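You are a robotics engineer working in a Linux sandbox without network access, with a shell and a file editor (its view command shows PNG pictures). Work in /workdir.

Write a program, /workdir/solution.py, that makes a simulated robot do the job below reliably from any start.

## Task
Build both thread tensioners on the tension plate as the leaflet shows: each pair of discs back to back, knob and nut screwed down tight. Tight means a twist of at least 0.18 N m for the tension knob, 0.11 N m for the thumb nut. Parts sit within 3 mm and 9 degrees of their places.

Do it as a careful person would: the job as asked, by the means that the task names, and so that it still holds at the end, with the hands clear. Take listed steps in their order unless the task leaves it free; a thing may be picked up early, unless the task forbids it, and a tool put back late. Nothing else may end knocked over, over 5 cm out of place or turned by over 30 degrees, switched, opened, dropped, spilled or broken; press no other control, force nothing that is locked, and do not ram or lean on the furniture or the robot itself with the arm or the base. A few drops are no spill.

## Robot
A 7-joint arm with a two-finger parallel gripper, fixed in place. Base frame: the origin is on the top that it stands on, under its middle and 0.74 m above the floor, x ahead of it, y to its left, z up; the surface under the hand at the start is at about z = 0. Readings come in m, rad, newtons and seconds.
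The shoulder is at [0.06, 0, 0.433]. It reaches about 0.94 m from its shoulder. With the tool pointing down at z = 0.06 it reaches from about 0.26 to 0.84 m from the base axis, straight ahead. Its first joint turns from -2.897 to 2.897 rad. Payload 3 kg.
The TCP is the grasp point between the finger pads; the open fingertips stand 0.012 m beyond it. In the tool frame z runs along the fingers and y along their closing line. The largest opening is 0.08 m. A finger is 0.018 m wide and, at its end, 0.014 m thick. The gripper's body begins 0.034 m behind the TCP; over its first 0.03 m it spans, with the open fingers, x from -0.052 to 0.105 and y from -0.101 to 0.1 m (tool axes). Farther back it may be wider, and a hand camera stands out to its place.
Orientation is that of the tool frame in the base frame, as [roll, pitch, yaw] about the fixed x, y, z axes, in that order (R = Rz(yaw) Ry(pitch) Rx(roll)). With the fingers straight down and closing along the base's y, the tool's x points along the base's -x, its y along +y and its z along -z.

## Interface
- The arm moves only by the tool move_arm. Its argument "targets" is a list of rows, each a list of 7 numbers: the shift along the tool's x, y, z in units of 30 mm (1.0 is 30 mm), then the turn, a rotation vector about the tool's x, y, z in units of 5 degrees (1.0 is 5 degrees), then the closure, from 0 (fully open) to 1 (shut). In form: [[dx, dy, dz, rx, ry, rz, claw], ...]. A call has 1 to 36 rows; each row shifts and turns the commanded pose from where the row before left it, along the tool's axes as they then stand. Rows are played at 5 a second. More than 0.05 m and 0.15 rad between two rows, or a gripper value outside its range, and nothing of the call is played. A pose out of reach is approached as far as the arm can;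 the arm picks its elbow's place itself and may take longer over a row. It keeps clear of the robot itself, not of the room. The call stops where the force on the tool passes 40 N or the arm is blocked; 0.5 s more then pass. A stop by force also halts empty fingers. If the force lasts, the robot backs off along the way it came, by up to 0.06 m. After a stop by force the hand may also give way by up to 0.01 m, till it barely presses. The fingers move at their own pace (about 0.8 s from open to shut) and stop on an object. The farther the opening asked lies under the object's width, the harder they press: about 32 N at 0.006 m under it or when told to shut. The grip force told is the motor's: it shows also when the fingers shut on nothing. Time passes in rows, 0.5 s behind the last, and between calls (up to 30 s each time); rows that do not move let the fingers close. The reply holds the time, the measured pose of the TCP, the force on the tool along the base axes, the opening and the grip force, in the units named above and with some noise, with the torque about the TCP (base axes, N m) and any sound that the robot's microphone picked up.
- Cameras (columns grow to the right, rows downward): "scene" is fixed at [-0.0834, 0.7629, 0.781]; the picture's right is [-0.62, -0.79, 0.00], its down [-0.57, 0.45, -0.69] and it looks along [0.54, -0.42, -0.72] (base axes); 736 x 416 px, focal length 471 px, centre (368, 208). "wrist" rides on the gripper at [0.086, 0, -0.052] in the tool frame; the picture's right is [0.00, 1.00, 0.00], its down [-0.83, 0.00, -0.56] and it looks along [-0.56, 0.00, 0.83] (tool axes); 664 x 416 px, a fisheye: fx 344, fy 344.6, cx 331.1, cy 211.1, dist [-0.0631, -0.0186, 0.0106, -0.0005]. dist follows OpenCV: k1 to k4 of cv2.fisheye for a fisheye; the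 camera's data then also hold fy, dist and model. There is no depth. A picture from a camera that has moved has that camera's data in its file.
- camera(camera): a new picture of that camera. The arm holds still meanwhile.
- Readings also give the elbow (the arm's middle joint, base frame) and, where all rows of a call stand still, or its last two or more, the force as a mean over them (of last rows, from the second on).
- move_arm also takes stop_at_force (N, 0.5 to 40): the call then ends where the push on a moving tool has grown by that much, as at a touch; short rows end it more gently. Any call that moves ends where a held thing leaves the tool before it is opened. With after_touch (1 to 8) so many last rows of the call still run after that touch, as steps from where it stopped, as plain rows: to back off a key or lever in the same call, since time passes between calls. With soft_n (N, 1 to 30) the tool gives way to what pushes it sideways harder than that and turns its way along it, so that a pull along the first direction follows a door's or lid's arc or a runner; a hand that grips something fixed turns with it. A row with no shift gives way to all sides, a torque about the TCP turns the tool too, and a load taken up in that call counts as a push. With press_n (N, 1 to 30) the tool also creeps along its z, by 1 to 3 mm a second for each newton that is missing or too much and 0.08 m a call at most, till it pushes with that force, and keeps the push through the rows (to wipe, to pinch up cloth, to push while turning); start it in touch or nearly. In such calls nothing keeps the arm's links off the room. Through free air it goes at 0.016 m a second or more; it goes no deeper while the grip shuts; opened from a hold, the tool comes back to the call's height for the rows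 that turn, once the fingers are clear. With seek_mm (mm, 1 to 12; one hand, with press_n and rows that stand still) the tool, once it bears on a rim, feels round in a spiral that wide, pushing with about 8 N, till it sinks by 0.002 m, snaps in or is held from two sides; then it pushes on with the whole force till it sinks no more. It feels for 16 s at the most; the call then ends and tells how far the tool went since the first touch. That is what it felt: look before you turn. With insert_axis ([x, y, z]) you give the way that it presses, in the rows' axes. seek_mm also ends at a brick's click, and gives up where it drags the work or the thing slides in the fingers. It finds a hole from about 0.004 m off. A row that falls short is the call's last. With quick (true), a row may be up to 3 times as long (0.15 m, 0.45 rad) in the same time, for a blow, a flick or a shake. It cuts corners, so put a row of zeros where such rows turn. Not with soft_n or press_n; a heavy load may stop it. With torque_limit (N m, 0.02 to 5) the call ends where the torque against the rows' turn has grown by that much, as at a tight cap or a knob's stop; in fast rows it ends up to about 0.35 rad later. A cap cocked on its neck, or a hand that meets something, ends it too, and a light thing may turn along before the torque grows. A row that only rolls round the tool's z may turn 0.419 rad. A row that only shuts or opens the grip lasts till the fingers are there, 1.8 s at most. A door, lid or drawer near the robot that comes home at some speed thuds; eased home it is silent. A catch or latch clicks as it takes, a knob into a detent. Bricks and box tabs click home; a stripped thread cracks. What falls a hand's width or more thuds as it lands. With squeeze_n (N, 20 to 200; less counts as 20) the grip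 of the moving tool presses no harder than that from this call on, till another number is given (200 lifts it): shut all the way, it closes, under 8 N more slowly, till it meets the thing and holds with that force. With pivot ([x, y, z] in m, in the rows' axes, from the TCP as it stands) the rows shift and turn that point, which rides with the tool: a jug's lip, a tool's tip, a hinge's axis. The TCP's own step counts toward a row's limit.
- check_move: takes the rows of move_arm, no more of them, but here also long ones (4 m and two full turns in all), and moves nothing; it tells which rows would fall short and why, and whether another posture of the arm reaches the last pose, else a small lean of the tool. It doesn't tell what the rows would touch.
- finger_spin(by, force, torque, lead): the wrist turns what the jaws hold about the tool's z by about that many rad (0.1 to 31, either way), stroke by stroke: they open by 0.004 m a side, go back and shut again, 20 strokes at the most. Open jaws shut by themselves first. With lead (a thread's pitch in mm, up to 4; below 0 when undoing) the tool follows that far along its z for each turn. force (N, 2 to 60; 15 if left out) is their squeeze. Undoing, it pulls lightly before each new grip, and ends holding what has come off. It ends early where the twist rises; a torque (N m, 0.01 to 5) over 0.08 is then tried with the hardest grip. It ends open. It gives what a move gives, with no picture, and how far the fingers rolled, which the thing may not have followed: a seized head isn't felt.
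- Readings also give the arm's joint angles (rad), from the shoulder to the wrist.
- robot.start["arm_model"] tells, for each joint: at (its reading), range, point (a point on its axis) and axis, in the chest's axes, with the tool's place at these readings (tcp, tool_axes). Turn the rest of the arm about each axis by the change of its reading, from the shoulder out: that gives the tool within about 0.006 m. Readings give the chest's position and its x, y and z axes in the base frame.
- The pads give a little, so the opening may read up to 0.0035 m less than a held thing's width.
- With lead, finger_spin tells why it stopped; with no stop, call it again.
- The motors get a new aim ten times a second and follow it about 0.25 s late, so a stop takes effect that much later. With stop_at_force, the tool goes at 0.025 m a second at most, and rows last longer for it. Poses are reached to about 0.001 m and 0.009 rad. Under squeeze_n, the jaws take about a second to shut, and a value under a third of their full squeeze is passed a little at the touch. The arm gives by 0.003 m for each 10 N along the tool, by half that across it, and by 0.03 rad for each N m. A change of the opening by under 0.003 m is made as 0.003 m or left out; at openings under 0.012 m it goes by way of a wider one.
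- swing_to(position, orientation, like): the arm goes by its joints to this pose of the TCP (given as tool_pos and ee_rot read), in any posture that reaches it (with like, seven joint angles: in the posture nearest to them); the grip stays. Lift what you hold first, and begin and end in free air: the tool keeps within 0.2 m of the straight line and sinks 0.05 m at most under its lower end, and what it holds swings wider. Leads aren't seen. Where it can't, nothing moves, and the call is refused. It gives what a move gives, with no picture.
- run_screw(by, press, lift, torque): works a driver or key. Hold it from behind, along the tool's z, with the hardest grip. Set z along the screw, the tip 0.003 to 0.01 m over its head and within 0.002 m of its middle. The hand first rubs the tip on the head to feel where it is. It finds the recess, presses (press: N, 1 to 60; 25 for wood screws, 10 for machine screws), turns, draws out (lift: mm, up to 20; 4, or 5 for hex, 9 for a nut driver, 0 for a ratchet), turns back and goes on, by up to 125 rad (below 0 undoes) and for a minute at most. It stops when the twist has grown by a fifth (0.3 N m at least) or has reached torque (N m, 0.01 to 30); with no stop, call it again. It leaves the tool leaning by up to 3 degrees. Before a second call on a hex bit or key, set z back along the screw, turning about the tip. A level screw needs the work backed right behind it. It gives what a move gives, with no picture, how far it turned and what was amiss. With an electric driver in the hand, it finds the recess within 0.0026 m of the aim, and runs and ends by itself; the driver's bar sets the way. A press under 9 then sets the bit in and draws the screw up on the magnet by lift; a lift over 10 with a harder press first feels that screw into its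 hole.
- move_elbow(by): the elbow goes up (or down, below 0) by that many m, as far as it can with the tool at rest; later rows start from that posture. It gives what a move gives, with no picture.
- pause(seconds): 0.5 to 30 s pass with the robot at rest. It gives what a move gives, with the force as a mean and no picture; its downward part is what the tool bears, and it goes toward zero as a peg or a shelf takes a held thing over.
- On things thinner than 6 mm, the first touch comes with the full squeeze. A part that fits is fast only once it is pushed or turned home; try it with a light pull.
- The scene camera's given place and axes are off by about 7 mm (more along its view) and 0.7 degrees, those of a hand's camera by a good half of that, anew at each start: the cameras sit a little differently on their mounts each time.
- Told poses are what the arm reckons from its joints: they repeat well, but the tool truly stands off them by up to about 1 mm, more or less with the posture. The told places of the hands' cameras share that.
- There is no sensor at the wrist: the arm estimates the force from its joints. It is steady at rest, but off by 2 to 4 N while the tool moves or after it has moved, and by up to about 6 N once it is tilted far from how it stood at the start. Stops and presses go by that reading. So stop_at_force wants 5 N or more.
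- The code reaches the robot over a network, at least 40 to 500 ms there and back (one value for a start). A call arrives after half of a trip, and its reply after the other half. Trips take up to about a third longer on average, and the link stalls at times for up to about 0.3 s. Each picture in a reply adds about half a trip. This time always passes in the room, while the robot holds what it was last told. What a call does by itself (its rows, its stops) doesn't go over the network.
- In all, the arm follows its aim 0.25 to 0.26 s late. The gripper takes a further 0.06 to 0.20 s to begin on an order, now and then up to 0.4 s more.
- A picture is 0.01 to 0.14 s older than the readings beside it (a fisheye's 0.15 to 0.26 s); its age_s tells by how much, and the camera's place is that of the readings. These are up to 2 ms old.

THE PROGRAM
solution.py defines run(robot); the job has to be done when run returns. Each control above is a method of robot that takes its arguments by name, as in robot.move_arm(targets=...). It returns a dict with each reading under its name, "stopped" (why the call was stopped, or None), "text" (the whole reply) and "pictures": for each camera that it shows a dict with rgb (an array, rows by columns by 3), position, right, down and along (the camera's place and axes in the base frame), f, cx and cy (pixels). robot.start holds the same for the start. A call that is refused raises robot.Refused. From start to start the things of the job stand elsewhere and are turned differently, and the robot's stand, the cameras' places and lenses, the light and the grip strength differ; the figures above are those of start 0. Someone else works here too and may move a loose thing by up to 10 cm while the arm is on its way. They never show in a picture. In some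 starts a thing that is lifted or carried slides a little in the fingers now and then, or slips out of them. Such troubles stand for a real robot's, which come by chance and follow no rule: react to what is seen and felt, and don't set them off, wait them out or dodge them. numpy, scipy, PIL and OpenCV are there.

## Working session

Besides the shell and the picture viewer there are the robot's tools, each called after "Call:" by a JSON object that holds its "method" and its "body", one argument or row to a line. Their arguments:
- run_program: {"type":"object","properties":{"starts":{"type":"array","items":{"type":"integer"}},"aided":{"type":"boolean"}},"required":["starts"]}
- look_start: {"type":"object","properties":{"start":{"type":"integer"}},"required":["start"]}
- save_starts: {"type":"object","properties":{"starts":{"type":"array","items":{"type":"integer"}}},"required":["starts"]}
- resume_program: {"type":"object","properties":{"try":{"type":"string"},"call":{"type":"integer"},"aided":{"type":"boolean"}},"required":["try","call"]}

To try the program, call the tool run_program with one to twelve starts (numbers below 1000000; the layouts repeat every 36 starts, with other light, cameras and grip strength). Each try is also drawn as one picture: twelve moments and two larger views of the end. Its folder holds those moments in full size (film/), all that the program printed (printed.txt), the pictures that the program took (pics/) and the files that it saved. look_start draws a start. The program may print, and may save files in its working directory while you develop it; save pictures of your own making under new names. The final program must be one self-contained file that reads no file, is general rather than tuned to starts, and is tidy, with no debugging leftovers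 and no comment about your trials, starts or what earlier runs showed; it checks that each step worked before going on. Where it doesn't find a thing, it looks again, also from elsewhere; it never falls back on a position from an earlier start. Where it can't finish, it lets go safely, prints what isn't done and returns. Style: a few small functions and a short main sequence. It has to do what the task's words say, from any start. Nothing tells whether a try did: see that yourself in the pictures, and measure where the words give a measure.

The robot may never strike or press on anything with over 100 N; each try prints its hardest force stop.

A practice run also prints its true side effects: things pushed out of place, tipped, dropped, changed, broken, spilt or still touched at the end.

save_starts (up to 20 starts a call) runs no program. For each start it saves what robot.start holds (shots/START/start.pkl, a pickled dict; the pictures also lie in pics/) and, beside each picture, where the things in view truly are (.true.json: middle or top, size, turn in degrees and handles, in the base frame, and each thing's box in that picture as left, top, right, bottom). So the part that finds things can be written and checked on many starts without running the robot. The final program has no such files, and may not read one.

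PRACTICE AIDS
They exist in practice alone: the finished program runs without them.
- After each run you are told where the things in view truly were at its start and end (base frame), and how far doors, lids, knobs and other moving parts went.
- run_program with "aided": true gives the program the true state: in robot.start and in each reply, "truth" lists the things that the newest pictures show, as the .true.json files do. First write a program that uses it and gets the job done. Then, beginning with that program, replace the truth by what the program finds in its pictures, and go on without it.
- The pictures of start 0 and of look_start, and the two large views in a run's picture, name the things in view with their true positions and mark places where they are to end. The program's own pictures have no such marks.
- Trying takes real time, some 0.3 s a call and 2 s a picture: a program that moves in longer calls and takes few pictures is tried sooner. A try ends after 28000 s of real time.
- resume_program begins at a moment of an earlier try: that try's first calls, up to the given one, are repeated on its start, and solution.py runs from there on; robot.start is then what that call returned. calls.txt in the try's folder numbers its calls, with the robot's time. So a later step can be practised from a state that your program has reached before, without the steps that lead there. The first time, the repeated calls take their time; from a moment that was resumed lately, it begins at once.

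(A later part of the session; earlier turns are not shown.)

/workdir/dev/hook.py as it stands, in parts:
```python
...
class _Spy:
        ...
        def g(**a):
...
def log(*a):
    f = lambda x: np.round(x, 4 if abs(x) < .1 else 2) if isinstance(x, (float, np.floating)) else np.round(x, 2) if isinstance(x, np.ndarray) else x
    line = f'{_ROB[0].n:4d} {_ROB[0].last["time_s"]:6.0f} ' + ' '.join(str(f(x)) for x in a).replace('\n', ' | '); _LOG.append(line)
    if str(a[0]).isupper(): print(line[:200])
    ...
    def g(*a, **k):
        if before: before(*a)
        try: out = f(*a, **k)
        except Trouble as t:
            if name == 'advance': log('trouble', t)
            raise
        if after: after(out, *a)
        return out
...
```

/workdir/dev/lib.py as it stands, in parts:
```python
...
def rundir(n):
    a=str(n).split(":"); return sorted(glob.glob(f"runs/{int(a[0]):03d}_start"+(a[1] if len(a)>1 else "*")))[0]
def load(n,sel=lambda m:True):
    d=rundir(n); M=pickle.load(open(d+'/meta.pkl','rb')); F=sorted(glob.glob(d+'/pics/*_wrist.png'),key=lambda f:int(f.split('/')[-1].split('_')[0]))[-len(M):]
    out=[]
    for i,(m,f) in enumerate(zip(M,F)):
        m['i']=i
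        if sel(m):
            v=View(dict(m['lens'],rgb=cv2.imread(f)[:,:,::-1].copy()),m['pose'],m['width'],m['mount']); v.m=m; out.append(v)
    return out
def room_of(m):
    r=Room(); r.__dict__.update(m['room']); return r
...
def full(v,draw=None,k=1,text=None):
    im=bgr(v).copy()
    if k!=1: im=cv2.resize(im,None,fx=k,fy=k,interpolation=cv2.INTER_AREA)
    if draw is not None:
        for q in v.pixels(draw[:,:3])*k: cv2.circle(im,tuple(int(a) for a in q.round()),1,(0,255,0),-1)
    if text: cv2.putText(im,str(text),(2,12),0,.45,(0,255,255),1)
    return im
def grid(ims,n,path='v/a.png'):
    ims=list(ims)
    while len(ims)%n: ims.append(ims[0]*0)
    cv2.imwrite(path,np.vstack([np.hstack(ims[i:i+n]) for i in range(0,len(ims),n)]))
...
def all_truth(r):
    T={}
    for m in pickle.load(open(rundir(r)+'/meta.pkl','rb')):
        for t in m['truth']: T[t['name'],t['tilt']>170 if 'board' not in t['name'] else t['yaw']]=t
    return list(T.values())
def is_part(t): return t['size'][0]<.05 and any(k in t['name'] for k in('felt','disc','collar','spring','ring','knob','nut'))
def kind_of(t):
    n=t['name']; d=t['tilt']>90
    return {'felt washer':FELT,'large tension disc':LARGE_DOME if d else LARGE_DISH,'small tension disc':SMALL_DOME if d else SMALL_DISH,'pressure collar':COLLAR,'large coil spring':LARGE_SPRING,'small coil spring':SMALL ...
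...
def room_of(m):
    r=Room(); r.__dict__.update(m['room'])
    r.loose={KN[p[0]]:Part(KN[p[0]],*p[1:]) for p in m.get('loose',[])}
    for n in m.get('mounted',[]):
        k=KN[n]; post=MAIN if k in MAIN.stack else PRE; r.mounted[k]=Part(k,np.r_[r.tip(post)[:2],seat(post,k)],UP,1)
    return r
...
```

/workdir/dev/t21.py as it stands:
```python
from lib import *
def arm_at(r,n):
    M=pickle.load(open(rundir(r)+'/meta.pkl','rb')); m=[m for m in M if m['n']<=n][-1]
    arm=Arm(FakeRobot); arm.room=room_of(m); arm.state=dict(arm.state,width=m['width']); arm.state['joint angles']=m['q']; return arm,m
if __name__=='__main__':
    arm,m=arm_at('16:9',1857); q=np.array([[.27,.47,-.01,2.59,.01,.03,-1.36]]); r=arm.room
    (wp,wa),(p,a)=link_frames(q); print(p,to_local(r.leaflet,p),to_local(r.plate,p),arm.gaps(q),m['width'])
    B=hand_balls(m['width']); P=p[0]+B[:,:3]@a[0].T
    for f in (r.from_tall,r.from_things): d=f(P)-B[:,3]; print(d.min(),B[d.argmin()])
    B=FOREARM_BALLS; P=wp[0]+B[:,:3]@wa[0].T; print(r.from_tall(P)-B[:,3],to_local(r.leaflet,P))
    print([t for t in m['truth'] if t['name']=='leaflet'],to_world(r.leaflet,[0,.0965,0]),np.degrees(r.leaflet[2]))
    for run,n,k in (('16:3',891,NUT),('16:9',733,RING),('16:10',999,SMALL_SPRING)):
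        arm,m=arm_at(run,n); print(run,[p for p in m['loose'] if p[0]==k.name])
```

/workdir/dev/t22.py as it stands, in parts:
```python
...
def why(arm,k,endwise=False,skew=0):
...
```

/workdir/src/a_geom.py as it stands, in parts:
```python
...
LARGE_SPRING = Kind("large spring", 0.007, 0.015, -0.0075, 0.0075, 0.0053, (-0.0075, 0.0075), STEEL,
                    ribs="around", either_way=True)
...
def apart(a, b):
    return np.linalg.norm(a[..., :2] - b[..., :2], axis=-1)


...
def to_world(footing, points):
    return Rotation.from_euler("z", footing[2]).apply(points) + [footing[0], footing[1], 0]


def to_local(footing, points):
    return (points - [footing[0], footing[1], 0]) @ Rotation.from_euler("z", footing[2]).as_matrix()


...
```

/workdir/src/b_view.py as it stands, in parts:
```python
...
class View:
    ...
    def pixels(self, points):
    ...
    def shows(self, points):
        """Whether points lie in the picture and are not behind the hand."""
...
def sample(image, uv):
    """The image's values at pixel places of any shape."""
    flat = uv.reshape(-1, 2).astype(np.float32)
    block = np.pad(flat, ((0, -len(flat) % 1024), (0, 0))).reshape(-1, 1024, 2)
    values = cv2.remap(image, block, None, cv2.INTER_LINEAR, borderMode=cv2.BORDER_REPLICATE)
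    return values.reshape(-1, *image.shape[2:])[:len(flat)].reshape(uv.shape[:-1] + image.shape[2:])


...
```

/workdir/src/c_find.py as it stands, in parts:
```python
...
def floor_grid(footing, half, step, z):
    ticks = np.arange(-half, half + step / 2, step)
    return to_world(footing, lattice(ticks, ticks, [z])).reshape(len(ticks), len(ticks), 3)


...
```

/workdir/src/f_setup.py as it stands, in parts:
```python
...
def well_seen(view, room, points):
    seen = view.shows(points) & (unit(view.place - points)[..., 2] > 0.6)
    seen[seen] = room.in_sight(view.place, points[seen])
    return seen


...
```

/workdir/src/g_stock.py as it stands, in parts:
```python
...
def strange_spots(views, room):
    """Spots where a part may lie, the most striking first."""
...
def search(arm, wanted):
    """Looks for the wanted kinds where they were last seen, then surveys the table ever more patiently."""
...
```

```bash
cd /workdir && cat > dev/sum.py <<'E'
import sys,glob,re,numpy as np
for f in sorted(glob.glob(f'/workdir/runs/{int(sys.argv[1]):03d}_start*/log.txt')):
    L=open(f).read().split('\n'); print('==',f.split('/')[-2],'overviews',[l.split()[1] for l in L if l.endswith('overview')],'refused',sum('refused' in l for l in L),'inspects',sum(' inspect ' in l for l in L))
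    for l in L:
        l=re.sub(' +',' ',l)
        a=re.search(r'true in hand.*\[(.*)\]',l)
        if a and abs(np.array(a[1].split(),float)).max()>1.6: print(l)
        a=re.search(r'inspect.* (-?0\.\d+) tilt.*\[(.*?)\], \d+\)',l)
        if a and float(a[1])>.31 and (float(a[1])<.44 or abs(np.array(eval(a[2]))).max()>2): print(l[:150])
        if 'stopped' in l and 'rose to' not in l or ' touch take' in l or 'trouble' in l or 'touch back' in l: print(l[:130])
E
python3 dev/sum.py 18 | grep -v "no way" | awk '/start19/{c=1} /start29/{c=0} !(c && ++n>24)'
```

```text
== 018_start1 overviews ['34', '269', '398'] refused 0 inspects 35
 136 204 inspect [0.711, -0.316, 0.012] thumb nut 0.39 tilt 94 [37, 38, 39, 40] ('thumb nut', [-0.5, 0.6, 0.3], 94)
 244 398 inspect [0.105, -0.207, 0.018] thumb nut 0.52 tilt 0 [68, 69] ('pressure collar', [-0.2, 0.2, -6.0], 0)
 285 456 inspect [0.105, -0.209, 0.018] thumb nut 0.53 tilt 0 [80, 81] ('pressure collar', [-0.3, 0.3, -6.0], 0)
 304 486 inspect [0.527, -0.031, 0.012] thumb nut 0.35 tilt 93 [84, 85, 86, 87] ('thumb nut', [0.3, 0.5, 0.1], 94)
 655 992 inspect [0.33, -0.266, 0.038] thumb nut 0.32 tilt 0 [135, 136, 137, 138] ('thumb nut', [-0.3, 0.9, 0.1], 0)
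 710 1060 true in hand thumb nut [-0.46 0.34 2.5 ] 0 pic 147
== 018_start13 overviews ['33'] refused 0 inspects 18
 360 630 true in hand small tension disc [-0.46 0.38 -1.88] 179 pic 80
== 018_start18 overviews ['36', '276', '438', '856'] refused 77 inspects 26
 284 569 trouble the hand cannot get there
 462 844 trouble the tension knob is no longer where it was
== 018_start19 overviews ['32', '769', '889', '1079', '1328', '1451'] refused 0 inspects 64
 138 233 inspect [0.562, 0.188, 0.012] small spring 0.36 tilt 90 [38, 39, 40, 41] ('small coil spring', [0.6, 0.7, -0.5], 90)
 405 670 trouble the fingers met something at the small spring
 421 696 inspect [0.561, 0.194, 0.006] small spring 0.4 tilt 91 [73, 74, 75, 76] ('small coil spring', [0.4, 0.9, -0.4], 90)
 427 708 trouble the fingers met something at the small spring
 443 734 inspect [0.56, 0.194, 0.006] small spring 0.4 tilt 90 [78, 79, 80, 81] ('small coil spring', [0.5, 0.9, -0.4], 90)
 456 752 stopped move_arm stopped in row 1: the force on the tool passed its limit at 40 N (the readings are from after the stop);
 456 752 trouble stopped in row 1: the force on the tool passed its limit at 40 N (the readings are from after the stop); the comm
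== 018_start29 overviews ['30', '411'] refused 0 inspects 14
 295 402 trouble the scale ring is no longer where it was
== 018_start5 overviews ['33', '294'] refused 0 inspects 20
 213 376 inspect [0.355, -0.056, 0.012] thumb nut 0.33 tilt 92 [59, 60, 61, 62] ('scale ring', [6.6, 11.5, 7.9], 22)
```

```bash
cd /workdir && q(){ awk -v a=$2 -v b=$3 '$1>=a && $1<=b' runs/$1/log.txt | grep -v "true in hand" | sed -E 's/ +/ /g; s/tension //g; s/coil //g; s/swing_to it found no way there; nothing moved//' | awk '!/refused/ || ++r%8==1' | cut -c1-150; }; echo 1; q 018_start1 145 310; echo 5; q 018_start5 105 260 | grep -v "^.*inspect.* 0\.[5-9]" | head -16; echo 18; q 018_start18 120 290 | head -30
```

```text
1
 147 228 again [ 0.07 -0.11 0.19] 0.39 0.39 43
 156 240 hold [-0.16 0. 5.98] [-1. 0. 0.] 0.0235 33.8 [ 0.71 -0.32 0.02 0.02 0.08 0. ]
 158 241 ASIDE thumb nut
 161 247 touch put_aside [-0.79 0.31 -0.12]
 176 269 inspect [0.525, -0.035, 0.01] thumb nut 0.3 tilt 93 [45, 46, 47, 48] ('thumb nut', [0.0, 1.2, 0.1], 94)
 176 269 overview
 211 326 inspect [0.039, -0.242, 0.018] thumb nut 0.0925 tilt 87 [58, 59] ('pressure collar', [-50.3, -40.1, -3.5], 0)
 224 350 inspect [0.523, -0.031, 0.012] thumb nut 0.31 tilt 92 [60, 61, 62, 63] ('thumb nut', [0.5, 0.9, 0.0], 94)
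 230 365 inspect [0.513, -0.043, 0.012] thumb nut 0.3 tilt 91 [60, 61, 64, 65] ('thumb nut', [0.5, 1.0, -0.0], 94)
 236 380 inspect [0.529, -0.047, 0.012] thumb nut 0.31 tilt 92 [60, 61, 66, 67] ('thumb nut', [0.5, 1.2, -0.0], 94)
 244 398 inspect [0.105, -0.207, 0.018] thumb nut 0.52 tilt 0 [68, 69] ('pressure collar', [-0.2, 0.2, -6.0], 0)
 244 398 overview
 285 456 inspect [0.105, -0.209, 0.018] thumb nut 0.53 tilt 0 [80, 81] ('pressure collar', [-0.3, 0.3, -6.0], 0)
 292 468 inspect [0.491, -0.183, 0.012] thumb nut 0.14 tilt 91 [82, 83] ('large spring', [-7.5, 8.8, 3.7], 0)
 304 486 inspect [0.527, -0.031, 0.012] thumb nut 0.35 tilt 93 [84, 85, 86, 87] ('thumb nut', [0.3, 0.5, 0.1], 94)
 310 498 inspect [0.094, -0.481, 0.012] thumb nut 0.13 tilt 91 [88, 89] ('knob', [4.9, 15.4, 0.8], 0)
5
 143 256 inspect [0.736, 0.354, 0.018] thumb nut 0.0918 tilt 88 [40, 41] ('small disc', [52.3, 31.7, 2.6], 180)
 150 269 inspect [0.189, -0.049, 0.018] thumb nut 0.11 tilt 89 [42, 43] ('felt washer', [-39.8, 58.7, -1.3], 0)
 150 269 inspect [0.767, 0.345, 0.012] thumb nut 0.12 tilt 88 [40, 41] ('large spring', [-52.6, 12.4, 3.5], 0)
 157 282 inspect [0.384, -0.021, 0.012] thumb nut 0.12 tilt 91 [44, 45] ('large disc', [39.2, 7.4, -5.3], 180)
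 165 294 inspect [0.721, 0.043, 0.012] thumb nut 0.28 tilt 90 [46, 47] ('small spring', [-81.4, -188.3, -0.3], 0)
 165 294 overview
 213 376 inspect [0.355, -0.056, 0.012] thumb nut 0.33 tilt 92 [59, 60, 61, 62] ('scale ring', [6.6, 11.5, 7.9], 22)
 220 388 inspect [0.195, -0.046, 0.018] thumb nut 0.12 tilt 89 [63, 64] ('felt washer', [-33.8, 55.4, -1.4], 0)
 220 388 inspect [0.383, -0.023, 0.012] thumb nut 0.18 tilt 90 [59, 60] ('large disc', [30.2, 12.6, -5.3], 180)
 236 417 inspect [0.51, 0.205, 0.012] thumb nut 0.45 tilt 0 [67, 68] ('thumb nut', [-0.2, -0.0, -0.0], 0)
 236 417 advance scale ring False
 236 417 plan mount [334.65 -74.88 10.71] [ 0.18 -0.32 0.93]
 236 417 advance knob False
 236 417 plan mount [ 327.23 -263.24 14.4 ] [0. 0. 1.]
 236 417 advance thumb nut False
 236 417 plan mount [510.8 201.98 12.7 ] [0. 0. 1.]
18
 125 248 inspect [0.195, 0.353, 0.012] thumb nut 0.64 tilt 0 [32, 33] ('thumb nut', [0.1, 0.7, 0.0], 0)
 131 258 inspect [0.331, 0.567, 0.018] small spring 0.0906 tilt 0 [34, 35] ('small disc', [5.6, 69.4, 3.0], 180)
 139 276 inspect [0.169, -0.107, 0.018] small spring 0.18 tilt 0 [36, 37] ('felt washer', [-64.4, 20.1, -1.0], 0)
 139 276 inspect [0.359, 0.591, 0.012] small spring 0.0884 tilt 88 [34, 35] ('small spring', [-32.5, 60.6, -6.5], 0)
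 139 276 overview
 177 366 inspect [0.209, 0.397, 0.012] small spring 0.0616 tilt 85 [48, 49] ('large disc', [-16.9, -27.3, -7.5], 0)
 185 381 inspect [0.171, -0.111, 0.018] small spring 0.2 tilt 0 [50, 51] ('felt washer', [-64.3, 19.9, -1.0], 0)
 192 396 inspect [0.321, 0.385, 0.012] small spring 0.0563 tilt 87 [52, 53] ('large spring', [23.9, -72.6, -10.5], 0)
 198 405 inspect [0.235, 0.507, 0.018] small spring 0.1 tilt 0 [54, 55] ('peg board', [-33.0, 3.9, 8.0], 0)
 204 417 inspect [0.153, 0.205, 0.012] small spring 0.0615 tilt 91 [56, 57] ('knob', [-24.0, 33.8, -5.4], 0)
 204 417 inspect [0.243, 0.489, 0.018] small spring 0.0964 tilt 0 [54, 55] ('peg board', [-35.4, 1.8, 8.0], 0)
 210 428 inspect [0.269, 0.333, 0.012] small spring 0.24 tilt 91 [58, 59] ('thumb nut', [90.1, -11.1, 0.5], 0)
 216 438 inspect [0.331, 0.567, 0.018] small spring 0.0938 tilt 89 [60, 61] ('small spring', [-52.4, 47.0, 1.5], 0)
 216 438 overview
 255 516 inspect [0.401, 0.517, 0.012] small spring 0.61 tilt 0 [72, 73] ('small spring', [-0.3, -0.5, 0.0], 0)
 255 516 advance scale ring False
 255 516 plan mount [394.6 -58.13 4.54] [0. 0. 1.]
 255 516 advance knob False
 255 516 plan standings [157.51 169.29 14.39] [0. 0. 1.]
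 262 529 again [0. 0. 0.] 0.55 0.55 unseen 74
 268 539 hold [0.01 0. 9.02] [ 0.6 0. -0.8] 0.0283 35.5 [ 0.16 0.17 0.02 -0.26 0.64 0. ]
 270 540 ASIDE knob
 283 564 inspect [0.085, 0.475, 0.01] knob 0.58 tilt 0 [76, 77] ('knob', [-0.2, -0.1, -0.1], 0)
 283 564 advance thumb nut False
 283 564 plan mount [195.12 351.68 12.71] [0. 0. 1.]
 283 564 advance felt washer True
 283 564 plan mount [ 230.32 -135.31 20.49] [0. 0. 1.]
 284 569 trouble the hand cannot get there
 284 569 advance felt washer True
```

```bash
cd /workdir && export OMP_NUM_THREADS=1; cat > dev/rank.py <<'E'
from lib import *
import lib,re
from multiprocessing import Pool
cv2.setNumThreads(0)
def surveys():
    out=[]
    for d in sorted(glob.glob('runs/0*_start*/meta.pkl')):
        a=re.match(r'runs/(\d+)_start(\d+)',d); r=f'{int(a[1])}:{a[2]}'
        if int(a[1])<16: continue
        M=pickle.load(open(d,'rb')); I=[i for i,m in enumerate(M) if 'overview' in m['stack']]
        if not I or not M[0]['truth']: continue
        G=np.split(I,np.flatnonzero(np.diff(I)>1)+1)
        out+=[(r,list(g)) for g in G[:2] if g[-1]+1<len(M)]
    return out
def setup(a):
    r,idx=a; V=load(r,lambda m:m['i'] in idx); room=room_of(pickle.load(open(rundir(r)+'/meta.pkl','rb'))[idx[-1]+1]); room.loose={}
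    T={tuple(t['centre']):t for v in V for t in v.m['truth'] if is_part(t) and t['centre'][2]<.036}
    return V,room,list(T.values())
def one(a):
    V,room,T=setup(a); S=lib.strange_spots(V,room); junk=[]; res=[]
    while len(S) and T and len(junk)<30:
        t=min(T,key=lambda t:apart(S[0],np.array(t['centre']))); c=np.array(t['centre'])
        if apart(S[0],c)<.018: T.remove(t); res.append((t['name'],len(junk),c)); S=S[apart(S,c)>kind_of(t).radius+.009]
        else: junk.append(S[0]); S=S[apart(S,S[0])>.015]
    return res+[(t['name'],99,np.array(t['centre'])) for t in T],junk
if __name__=='__main__':
    A=surveys()
    with Pool(2) as P: R=P.map(one,A)
    print(len(A))
    for i,(a,(res,junk)) in enumerate(zip(A,R)):
        if junk: print(i,a[0],a[1][0],[(n,j) for n,j,c in res if j])
E
time python3 dev/rank.py
```

```text
33
8 17:0 7 [('scale ring', 1)]
10 17:1 7 [('thumb nut', 1)]
13 17:18 51 [('thumb nut', 1)]
14 17:19 7 [('thumb nut', 1)]
16 17:21 7 [('thumb nut', 1)]
17 17:21 105 [('thumb nut', 2)]
18 17:22 7 [('scale ring', 1)]
21 17:8 7 [('scale ring', 2)]
22 18:1 7 [('small coil spring', 1), ('thumb nut', 1)]
23 18:1 49 [('thumb nut', 1)]
27 18:19 7 [('thumb nut', 1)]
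31 18:5 7 [('thumb nut', 5)]
32 18:5 48 [('thumb nut', 3)]
real	0m39.835s
user	1m12.003s
sys	0m0.858s
```

```bash
cd /workdir && grep refused runs/018_start18/log.txt | awk '{print $1}' | uniq -c | tr '\n' ';'; echo; grep -m3 refused runs/018_start18/log.txt | cut -c1-200; grep "posture off" runs/018_start18/log.txt | head -3; awk 'NR>1 && $2-p>8 && NR<140 {print $1,$2-p,$4} {p=$2}' runs/018_start18/calls.txt | tr '\n' ';'; python3 - <<'E'
import sys; sys.path.insert(0,'dev')
from rank import *
A=surveys(); ims=[]
for r,X in (('18:18',[.401,.515,.012]),('18:5',[.511,.202,.012])):
  for a in [a for a in A if a[0]==r][:1]:
    V,room,T=setup(a); X=np.array(X); print(to_local(room.plate,X),to_local(room.leaflet,X),room.leaflet,[t for t in all_truth(r) if t['name']=='leaflet'],to_world(room.leaflet,[0,.0965,0]))
    print([(v.m['i'],bool(v.shows(X)),bool(well_seen(v,room,X[None])[0])) for v in V])
    g=floor_grid(room.plate,.56,.002,.012)[:,110:-110]; W=[well_seen(v,room,g)/np.linalg.norm(v.place-g,axis=-1)**6 for v in V]
    im=(sum(sample(v.rgb,v.pixels(g))*w[...,None] for v,w in zip(V,W))/(sum(W)[...,None]+1e-9)).clip(0,255).astype(np.uint8)[...,::-1].transpose(1,0,2).copy()
    for j,s in enumerate(one(a)[1]+[X]):
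        l=to_local(room.plate,s); cv2.circle(im,(int(l[0]/.002+280),int(l[1]/.002+170)),9,(0,0,255) if s is not X else (0,255,0),1)
    ims.append(im)
grid(ims,2)
E
```

```text
      2 391;      5 392;      3 393;      4 394;      1 559;      1 560;      1 562;      1 564;      1 565;      1 566;      1 567;      3 568;      1 569;      1 570;      1 571;      1 572;      1 573;      1 575;      1 576;      1 577;      1 578;      1 579;      1 580;      1 581;      1 582;      1 584;      1 585;      1 586;      1 587;      1 588;      1 589;      1 590;      1 591;      1 592;      1 593;      1 594;      1 595;      1 597;      2 598;      1 599;      1 600;      1 602;      1 603;      1 604;      1 605;      2 606;      2 608;      1 609;      1 610;      1 611;      1 612;      1 613;      1 614;      1 616;      3 617;      1 618;      1 619;      1 620;      1 621;      1 622;
 391    733 refused swing_to it found no way there; nothing moved [ 0.9   0.21 -0.18  2.78  0.22  0.51 -3.16]
 391    733 refused swing_to it found no way there; nothing moved [ 0.9   0.21 -0.18  2.78  0.22  0.51 -3.16]
 392    737 refused swing_to it found no way there; nothing moved [ 0.9   0.21 -0.18  2.78  0.22  0.51 -3.16]
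46 10.3 swing_to;103 10.1 swing_to;[-0.2903  0.1159  0.012 ] [-0.2973  0.0183  0.012 ] [0.4056 0.2172 4.7892] [{'name': 'leaflet', 'centre': [0.503, 0.226, 0.133], 'size': [0.42, 0.193, 0.265], 'yaw': -85.0, 'tilt': 0, 'foot_top_z': [0.0, 0.265]}] [0.5018 0.2246 0.    ]
[(7, True, True), (8, False, False), (9, True, True), (10, True, True), (11, False, False), (12, False, False), (13, False, False), (14, True, True), (15, True, True)]
[-0.0791 -0.067   0.012 ] [-0.1771 -0.2502  0.012 ] [ 0.5584 -0.1009  3.9126] [{'name': 'leaflet', 'centre': [0.624, -0.167, 0.133], 'size': [0.42, 0.193, 0.265], 'yaw': -136.0, 'tilt': 0, 'foot_top_z': [0.0, 0.265]}] [ 0.6256 -0.1701  0.    ]
[(7, True, True), (8, False, False), (9, True, False), (10, False, False), (11, False, False), (12, True, True), (13, False, False), (14, True, True), (15, False, False), (16, False, False), (17, True, True)]
```

View /workdir/v/a.png

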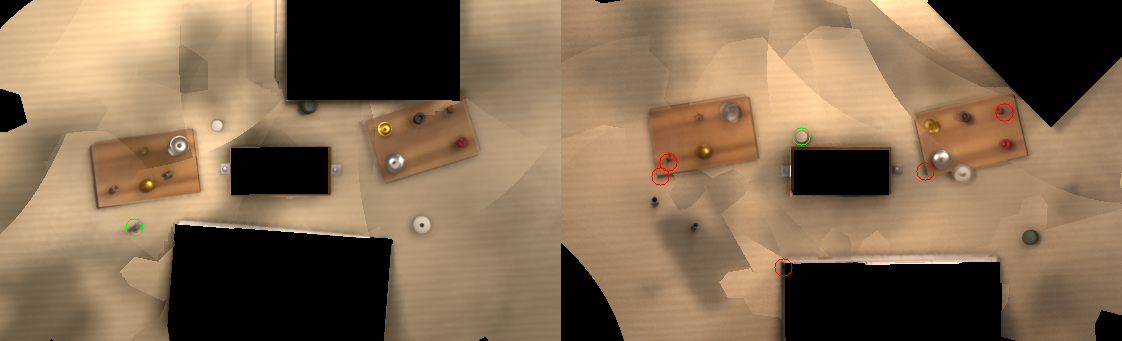

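```bash
cd /workdir && cat > dev/q.sh <<'E'
awk -v a=$2 -v b=$3 '$1>=a && $1<=b' /workdir/runs/$1/log.txt | grep -v "${4:-true in hand}" | sed -E 's/ +/ /g; s/tension //g; s/coil //g; s/swing_to it found no way there; nothing moved//' | awk '!/refused/ || ++r%12==1' | cut -c1-150
E
chmod +x dev/q.sh; dev/q.sh 018_start18 455 465; dev/q.sh 018_start18 550 640; echo; dev/q.sh 018_start19 395 480 xxx; echo; dev/q.sh 018_start29 285 312; grep -m1 "large spring" runs/018_start13/log.txt; python3 - <<'E'
import sys; sys.path.insert(0,'dev')
from t21 import *
ims=[]
for r,n in (('18:18',462),('18:29',295),('18:19',405),('18:19',470)):
    arm,m=arm_at(r,n); v=load(r,lambda x:x['n']==m['n'])[0]; ims.append(full(v,k=.75)[::-1,::-1])
grid(ims,2)
E
```

```text
 455 834 poke scale ring [ -0.1 0.1 -13.86] 0.033
 457 838 advance knob True
 457 838 plan mount [ 84.84 474.89 14.35] [0. 0. 1.]
 462 844 trouble the knob is no longer where it was
 463 846 advance knob True
 554 1079 poke lower small disc [-0.21 0.41 -7.23] 0.0246
 555 1081 poke lower small disc [ -0.14 -0.37 -31.03] 0.0246
 557 1084 advance upper small disc True
 557 1084 plan mount [204.18 18.24 22.53] [0. 0. 1.]
 559 1088 refused  [ 0.99 0.56 -0.33 2.94 0.9 0.31 -0.8 ]
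 571 1110 refused  [ 0.19 0.47 0.02 2.94 0.85 0.3 -0.4 ]
 585 1136 refused  [-1.06 -1.52 1.04 2.94 0.71 2.05 -0.7 ]
 598 1157 refused  [-0.19 0.48 0.25 2.96 0.82 0.22 -0.27]
 609 1180 refused  [-1.17 -1.57 1.03 2.95 0.76 2.13 -0.57]
 620 1202 refused  [ 0.14 0.48 -0.01 2.91 0.22 0.4 -0.1 ]
 627 1210 again [-0.33 -0.41 0.07] 0.73 0.72 120
 632 1218 hold [-0.12 -0. 6.41] [ 0.6 0. -0.8] 0.0243 35.5 [ 0.21 0.02 0.03 -0. 0.64 0. ]

 395 655 poke upper small disc [ 0.23 0.09 -6.58] 0.0246
 396 657 poke upper small disc [ -0.07 0.39 -25.38] 0.0246
 398 660 advance small spring True
 398 660 plan layings [560.63 193.74 5.54] [-0.56 0.83 0. ]
 404 668 again [0. 0. 0.] 0.36 0.36 unseen 72
 405 670 touch <genexpr> [ 0.2 -0.29 20.76]
 405 670 trouble the fingers met something at the small spring
 406 671 advance small spring True
 421 696 inspect [0.561, 0.194, 0.006] small spring 0.4 tilt 91 [73, 74, 75, 76] ('small spring', [0.4, 0.9, -0.4], 90)
 421 696 plan layings [560.38 193.88 5.6 ] [-0.56 0.83 -0.02]
 426 706 again [0. 0. 0.] 0.4 0.4 unseen 77
 427 708 touch <genexpr> [ 0.23 -0.12 20.6 ]
 427 708 trouble the fingers met something at the small spring
 428 709 advance small spring True
 443 734 inspect [0.56, 0.194, 0.006] small spring 0.4 tilt 90 [78, 79, 80, 81] ('small spring', [0.5, 0.9, -0.4], 90)
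 443 734 plan layings [560.49 193.89 5.56] [-0.56 0.83 0. ]
 448 743 again [0. 0. 0.] 0.4 0.4 unseen 82
 456 752 stopped move_arm stopped in row 1: the force on the tool passed its limit at 40 N (the readings are from after the stop); the commanded pose 
 456 752 trouble stopped in row 1: the force on the tool passed its limit at 40 N (the readings are from after the stop); the commanded pose is now th
 457 753 ASIDE small spring
 469 769 inspect [0.431, 0.24, 0.01] small spring -0.007 tilt 0 [83, 84] ('small spring', [-146.6, 51.4, 5.0], 100)
 469 769 overview

 287 392 poke large spring [-0.35 0.04 -6.33] 0.0138
 288 394 poke large spring [ -0.08 0.11 -29.73] 0.0138
 290 397 advance scale ring True
 290 397 plan mount [175.19 415.1 4.6 ] [0. 0. 1.]
 295 402 trouble the scale ring is no longer where it was
 296 403 advance scale ring True
 303 411 inspect [0.175, 0.415, 0.005] scale ring 0.0209 tilt 32 [59, 60] ('scale ring', [-32.8, 43.7, 11.8], 0)
 303 411 overview
 118    200 inspect [0.652, 0.577, 0.012] large spring 0.45 tilt 86 [31, 32, 33, 34] ('large coil spring', [-1.3, 0.1, -0.0], 90)
```

View /workdir/v/a.png

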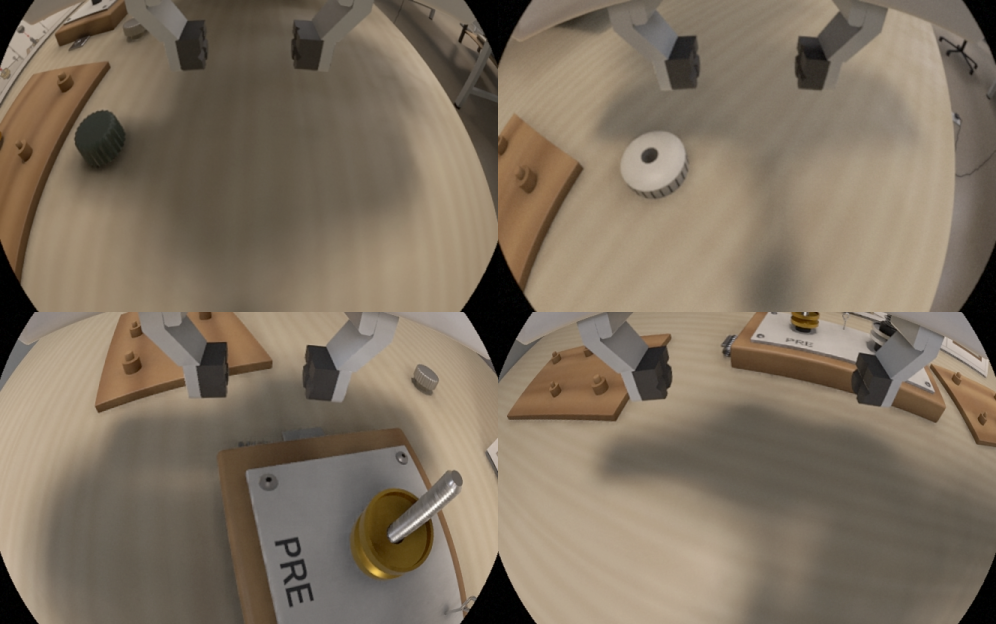

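```bash
cd /workdir && export OMP_NUM_THREADS=1; sed -i 's/^BB=.*//' dev/t22.py; python3 - <<'E'
import sys; sys.path.insert(0,'dev')
from t22 import *
for end,skew in ((False,0),(False,.3),(False,-.3),(False,.45),(False,-.45),(True,0),(True,.3),(True,-.3)):
    arm,m=arm_at('18:13',200); print(end,skew); 
    try: why(arm,LARGE_SPRING,end,skew)
    except Exception as e: print(repr(e))
print(arm.room.boards,[to_local(b,np.array([.646,.583,0])) for b in arm.room.boards])
E
python3 dev/mkcases.py >/dev/null; python3 - <<'E'
import pickle
C=pickle.load(open('/workdir/v/cases.pkl','rb')); print([(i,c['run'],c['idx']) for i,c in enumerate(C) if c['true'] and ('nut' in c['true']['name'] and c['run']=='18:1' or c['run']=='18:13' and 'large coil' in c['true']['name'])][:14])
E
```

```text
False 0
large spring [0.6447 0.5831 0.007 ] [-0.4997  0.8636  0.0666] plate [-0.3433 -0.1412  0.007 ] leaf [-0.3519 -0.3501  0.007 ] 860 ik 0 free [860  67 767] 60 both 0 0 0
   [120.  -4.   0.] [0.006  0.     0.0105] [0.2508 0.0053 0.0234] [0.0092 0.011  0.012  0.    ] [0.0053 0.0082 0.0109 0.0151 0.0198 0.0247 0.0298 0.0339]
   [-60.   4.  -0.] [-0.006  -0.      0.0105] [0.2727 0.0053 0.0272] [-0.0092  0.011   0.012   0.    ] [0.0053 0.0082 0.0109 0.0151 0.0198 0.0247 0.0298 0.0339]
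   [120.  -4.   0.] [0.003  0.     0.0105] [0.2479 0.005  0.0232] [0.0092 0.025  0.012  0.    ] [0.005  0.0053 0.0089 0.0137 0.0187 0.0238 0.029  0.031 ]
False 0.3
large spring [0.6447 0.5831 0.007 ] [-0.4997  0.8636  0.0666] plate [-0.3433 -0.1412  0.007 ] leaf [-0.3519 -0.3501  0.007 ] 860 ik 0 free [860  20 802] 20 both 0 0 0
   [-43.  34.  -0.] [-0.006  0.     0.009] [0.2242 0.0027 0.0075] [-0.0092  0.025   0.012   0.    ] [0.0027 0.0013 0.0048 0.0099 0.0149 0.02   0.0203 0.0224]
   [137.  50.   0.] [-0.006   0.      0.0105] [0.3355 0.0026 0.0252] [0.    0.025 0.012 0.   ] [0.0026 0.0067 0.0102 0.0147 0.0196 0.0247 0.0298 0.0349]
   [137.  46.   0.] [-0.006   0.      0.0105] [0.3278 0.0023 0.0245] [0.    0.025 0.012 0.   ] [0.0023 0.0067 0.0102 0.0148 0.0196 0.0247 0.0298 0.0349]
False -0.3
large spring [0.6447 0.5831 0.007 ] [-0.4997  0.8636  0.0666] plate [-0.3433 -0.1412  0.007 ] leaf [-0.3519 -0.3501  0.007 ] 860 ik 60 free [860  34 790] 30 both 0 0 0
   [-73.  18.  16.] [-0.006  -0.      0.0105] [ 0.2562 -0.0018  0.0131] [-0.0092 -0.025   0.012   0.    ] [-0.0018  0.0033  0.0085  0.0137  0.0171  0.0205  0.0244  0.0265]
   [-68.  33.  18.] [-0.006  -0.      0.0105] [ 0.2207 -0.0024  0.0068] [-0.0092 -0.025   0.012   0.    ] [-0.0024  0.0026  0.0076  0.0122  0.0149  0.0178  0.021   0.0224]
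   [-73.  18.  16.] [-0.003  -0.      0.0105] [ 0.2535 -0.0028  0.0121] [-0.0092 -0.025   0.012   0.    ] [-0.0028  0.0024  0.0076  0.0113  0.0145  0.018   0.0223  0.0236]
False 0.45
large spring [0.6447 0.5831 0.007 ] [-0.4997  0.8636  0.0666] plate [-0.3433 -0.1412  0.007 ] leaf [-0.3519 -0.3501  0.007 ] 860 ik 0 free [860   3 826] 3 both 0 0 0
   [146.  41.   0.] [-0.006   0.      0.0105] [0.3206 0.0015 0.0214] [-0.0092  0.025   0.012   0.    ] [0.0015 0.0033 0.0074 0.0124 0.0175 0.0227 0.0279 0.0331]
   [146.  46.   0.] [-0.006   0.      0.0105] [0.3291 0.0013 0.0206] [-0.0092  0.025   0.012   0.    ] [0.0013 0.0032 0.0073 0.0123 0.0174 0.0225 0.0277 0.0328]
   [146.  50.   0.] [-0.006   0.      0.0105] [0.3361 0.0011 0.0226] [-0.0092  0.025   0.012   0.    ] [0.0011 0.0031 0.0072 0.0121 0.0172 0.0224 0.0275 0.0327]
False -0.45
large spring [0.6447 0.5831 0.007 ] [-0.4997  0.8636  0.0666] plate [-0.3433 -0.1412  0.007 ] leaf [-0.3519 -0.3501  0.007 ] 860 ik 59 free [860   8 788] 8 both 0 0 0
   [-82.  18.  16.] [-0.006   0.      0.0105] [ 0.2669 -0.0018  0.0131] [-0.0092 -0.025   0.012   0.    ] [-0.0018  0.0033  0.0085  0.0137  0.0187  0.0223  0.0246  0.0238]
   [-77.  33.  18.] [-0.006  -0.      0.0105] [ 0.2325 -0.0024  0.0044] [-0.0092 -0.025   0.012   0.    ] [-0.0024  0.0026  0.0073  0.0123  0.0165  0.0185  0.021   0.0206]
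   [-82.  18.  16.] [-0.003   0.      0.0105] [ 0.2644 -0.0028  0.0121] [-0.0092 -0.025   0.012   0.    ] [-0.0028  0.0024  0.0076  0.0127  0.0163  0.0204  0.0218  0.0218]
True 0
large spring [0.6447 0.5831 0.007 ] [-0.4997  0.8636  0.0666] plate [-0.3433 -0.1412  0.007 ] leaf [-0.3519 -0.3501  0.007 ] 480 ik 156 free [480   0 444] 0 both 0 0 0
   [-150.   30.    0.] [-0.006  -0.      0.0105] [ 0.2595 -0.0039  0.0056] [-0.0092  0.018   0.012   0.    ] [-0.0039  0.0012  0.0063  0.0114  0.0127  0.0128  0.0153  0.0166]
   [-150.   37.    0.] [-0.006  -0.      0.0105] [ 0.2589 -0.0041  0.0068] [-0.0092  0.018   0.012   0.    ] [-0.0041  0.0009  0.0059  0.0109  0.0128  0.0131  0.0155  0.0177]
   [-150.   44.    0.] [-0.006  -0.      0.0105] [ 0.2586 -0.0043  0.0045] [-0.0092  0.018   0.012   0.    ] [-0.0043  0.0006  0.0055  0.0101  0.0109  0.0135  0.0155  0.0188]
True 0.3
large spring [0.6447 0.5831 0.007 ] [-0.4997  0.8636  0.0666] plate [-0.3433 -0.1412  0.007 ] leaf [-0.3519 -0.3501  0.007 ] 480 ik 160 free [480   0 333] 0 both 0 0 0
   [-133.   30.    0.] [-0.006  -0.      0.0105] [ 0.2546 -0.0039  0.0056] [-0.0092  0.018   0.012   0.    ] [-0.0039  0.0012  0.0063  0.0111  0.0111  0.0113  0.0111  0.0158]
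   [-133.   37.    0.] [-0.006   0.      0.0105] [ 0.2504 -0.0041 -0.0008] [-0.0092  0.018   0.012   0.    ] [-0.0041  0.0009  0.0059  0.0109  0.0113  0.0112  0.0111  0.0149]
   [-133.   30.    0.] [-0.006 -0.     0.009] [ 0.2549 -0.0052  0.0043] [-0.0092  0.018   0.012   0.    ] [-0.0052 -0.0001  0.005   0.0101  0.0111  0.0115  0.0112  0.0145]
True -0.3
large spring [0.6447 0.5831 0.007 ] [-0.4997  0.8636  0.0666] plate [-0.3433 -0.1412  0.007 ] leaf [-0.3519 -0.3501  0.007 ] 480 ik 140 free [480   0 360] 0 both 0 0 0
   [-167.   30.    0.] [-0.006  -0.      0.0105] [ 0.271  -0.0039  0.0104] [-0.0092  0.018   0.012   0.    ] [-0.0039  0.0012  0.0063  0.0109  0.0113  0.0148  0.0171  0.0204]
   [-167.   37.    0.] [-0.006  -0.      0.0105] [ 0.2726 -0.0041  0.0104] [-0.0092  0.018   0.012   0.    ] [-0.0041  0.0009  0.0059  0.0109  0.0121  0.016   0.0186  0.0205]
   [-167.   44.    0.] [-0.006  -0.      0.0105] [ 0.2743 -0.0043  0.0093] [-0.0092  0.018   0.012   0.    ] [-0.0043  0.0006  0.0055  0.0104  0.0132  0.017   0.0203  0.0219]
[array([0.6219, 0.4824, 0.483 ]), array([0.3144, 0.0568, 0.2935])] [array([0.0681, 0.0779, 0.    ]), array([0.4697, 0.4078, 0.    ])]
[(708, '18:1', [37, 38, 39, 40]), (710, '18:1', [37, 38]), (711, '18:1', [45, 46, 47, 48]), (713, '18:1', [60, 61, 62, 63]), (714, '18:1', [60, 61, 64, 65]), (715, '18:1', [60, 61, 66, 67]), (717, '18:1', [84, 85, 86, 87]), (718, '18:1', [84, 85]), (721, '18:1', [131, 132]), (722, '18:1', [135, 136, 137, 138]), (723, '18:1', [139, 140]), (724, '18:1', [143, 144]), (733, '18:13', [31, 32, 33, 34]), (736, '18:13', [51, 52, 53, 54])]
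```

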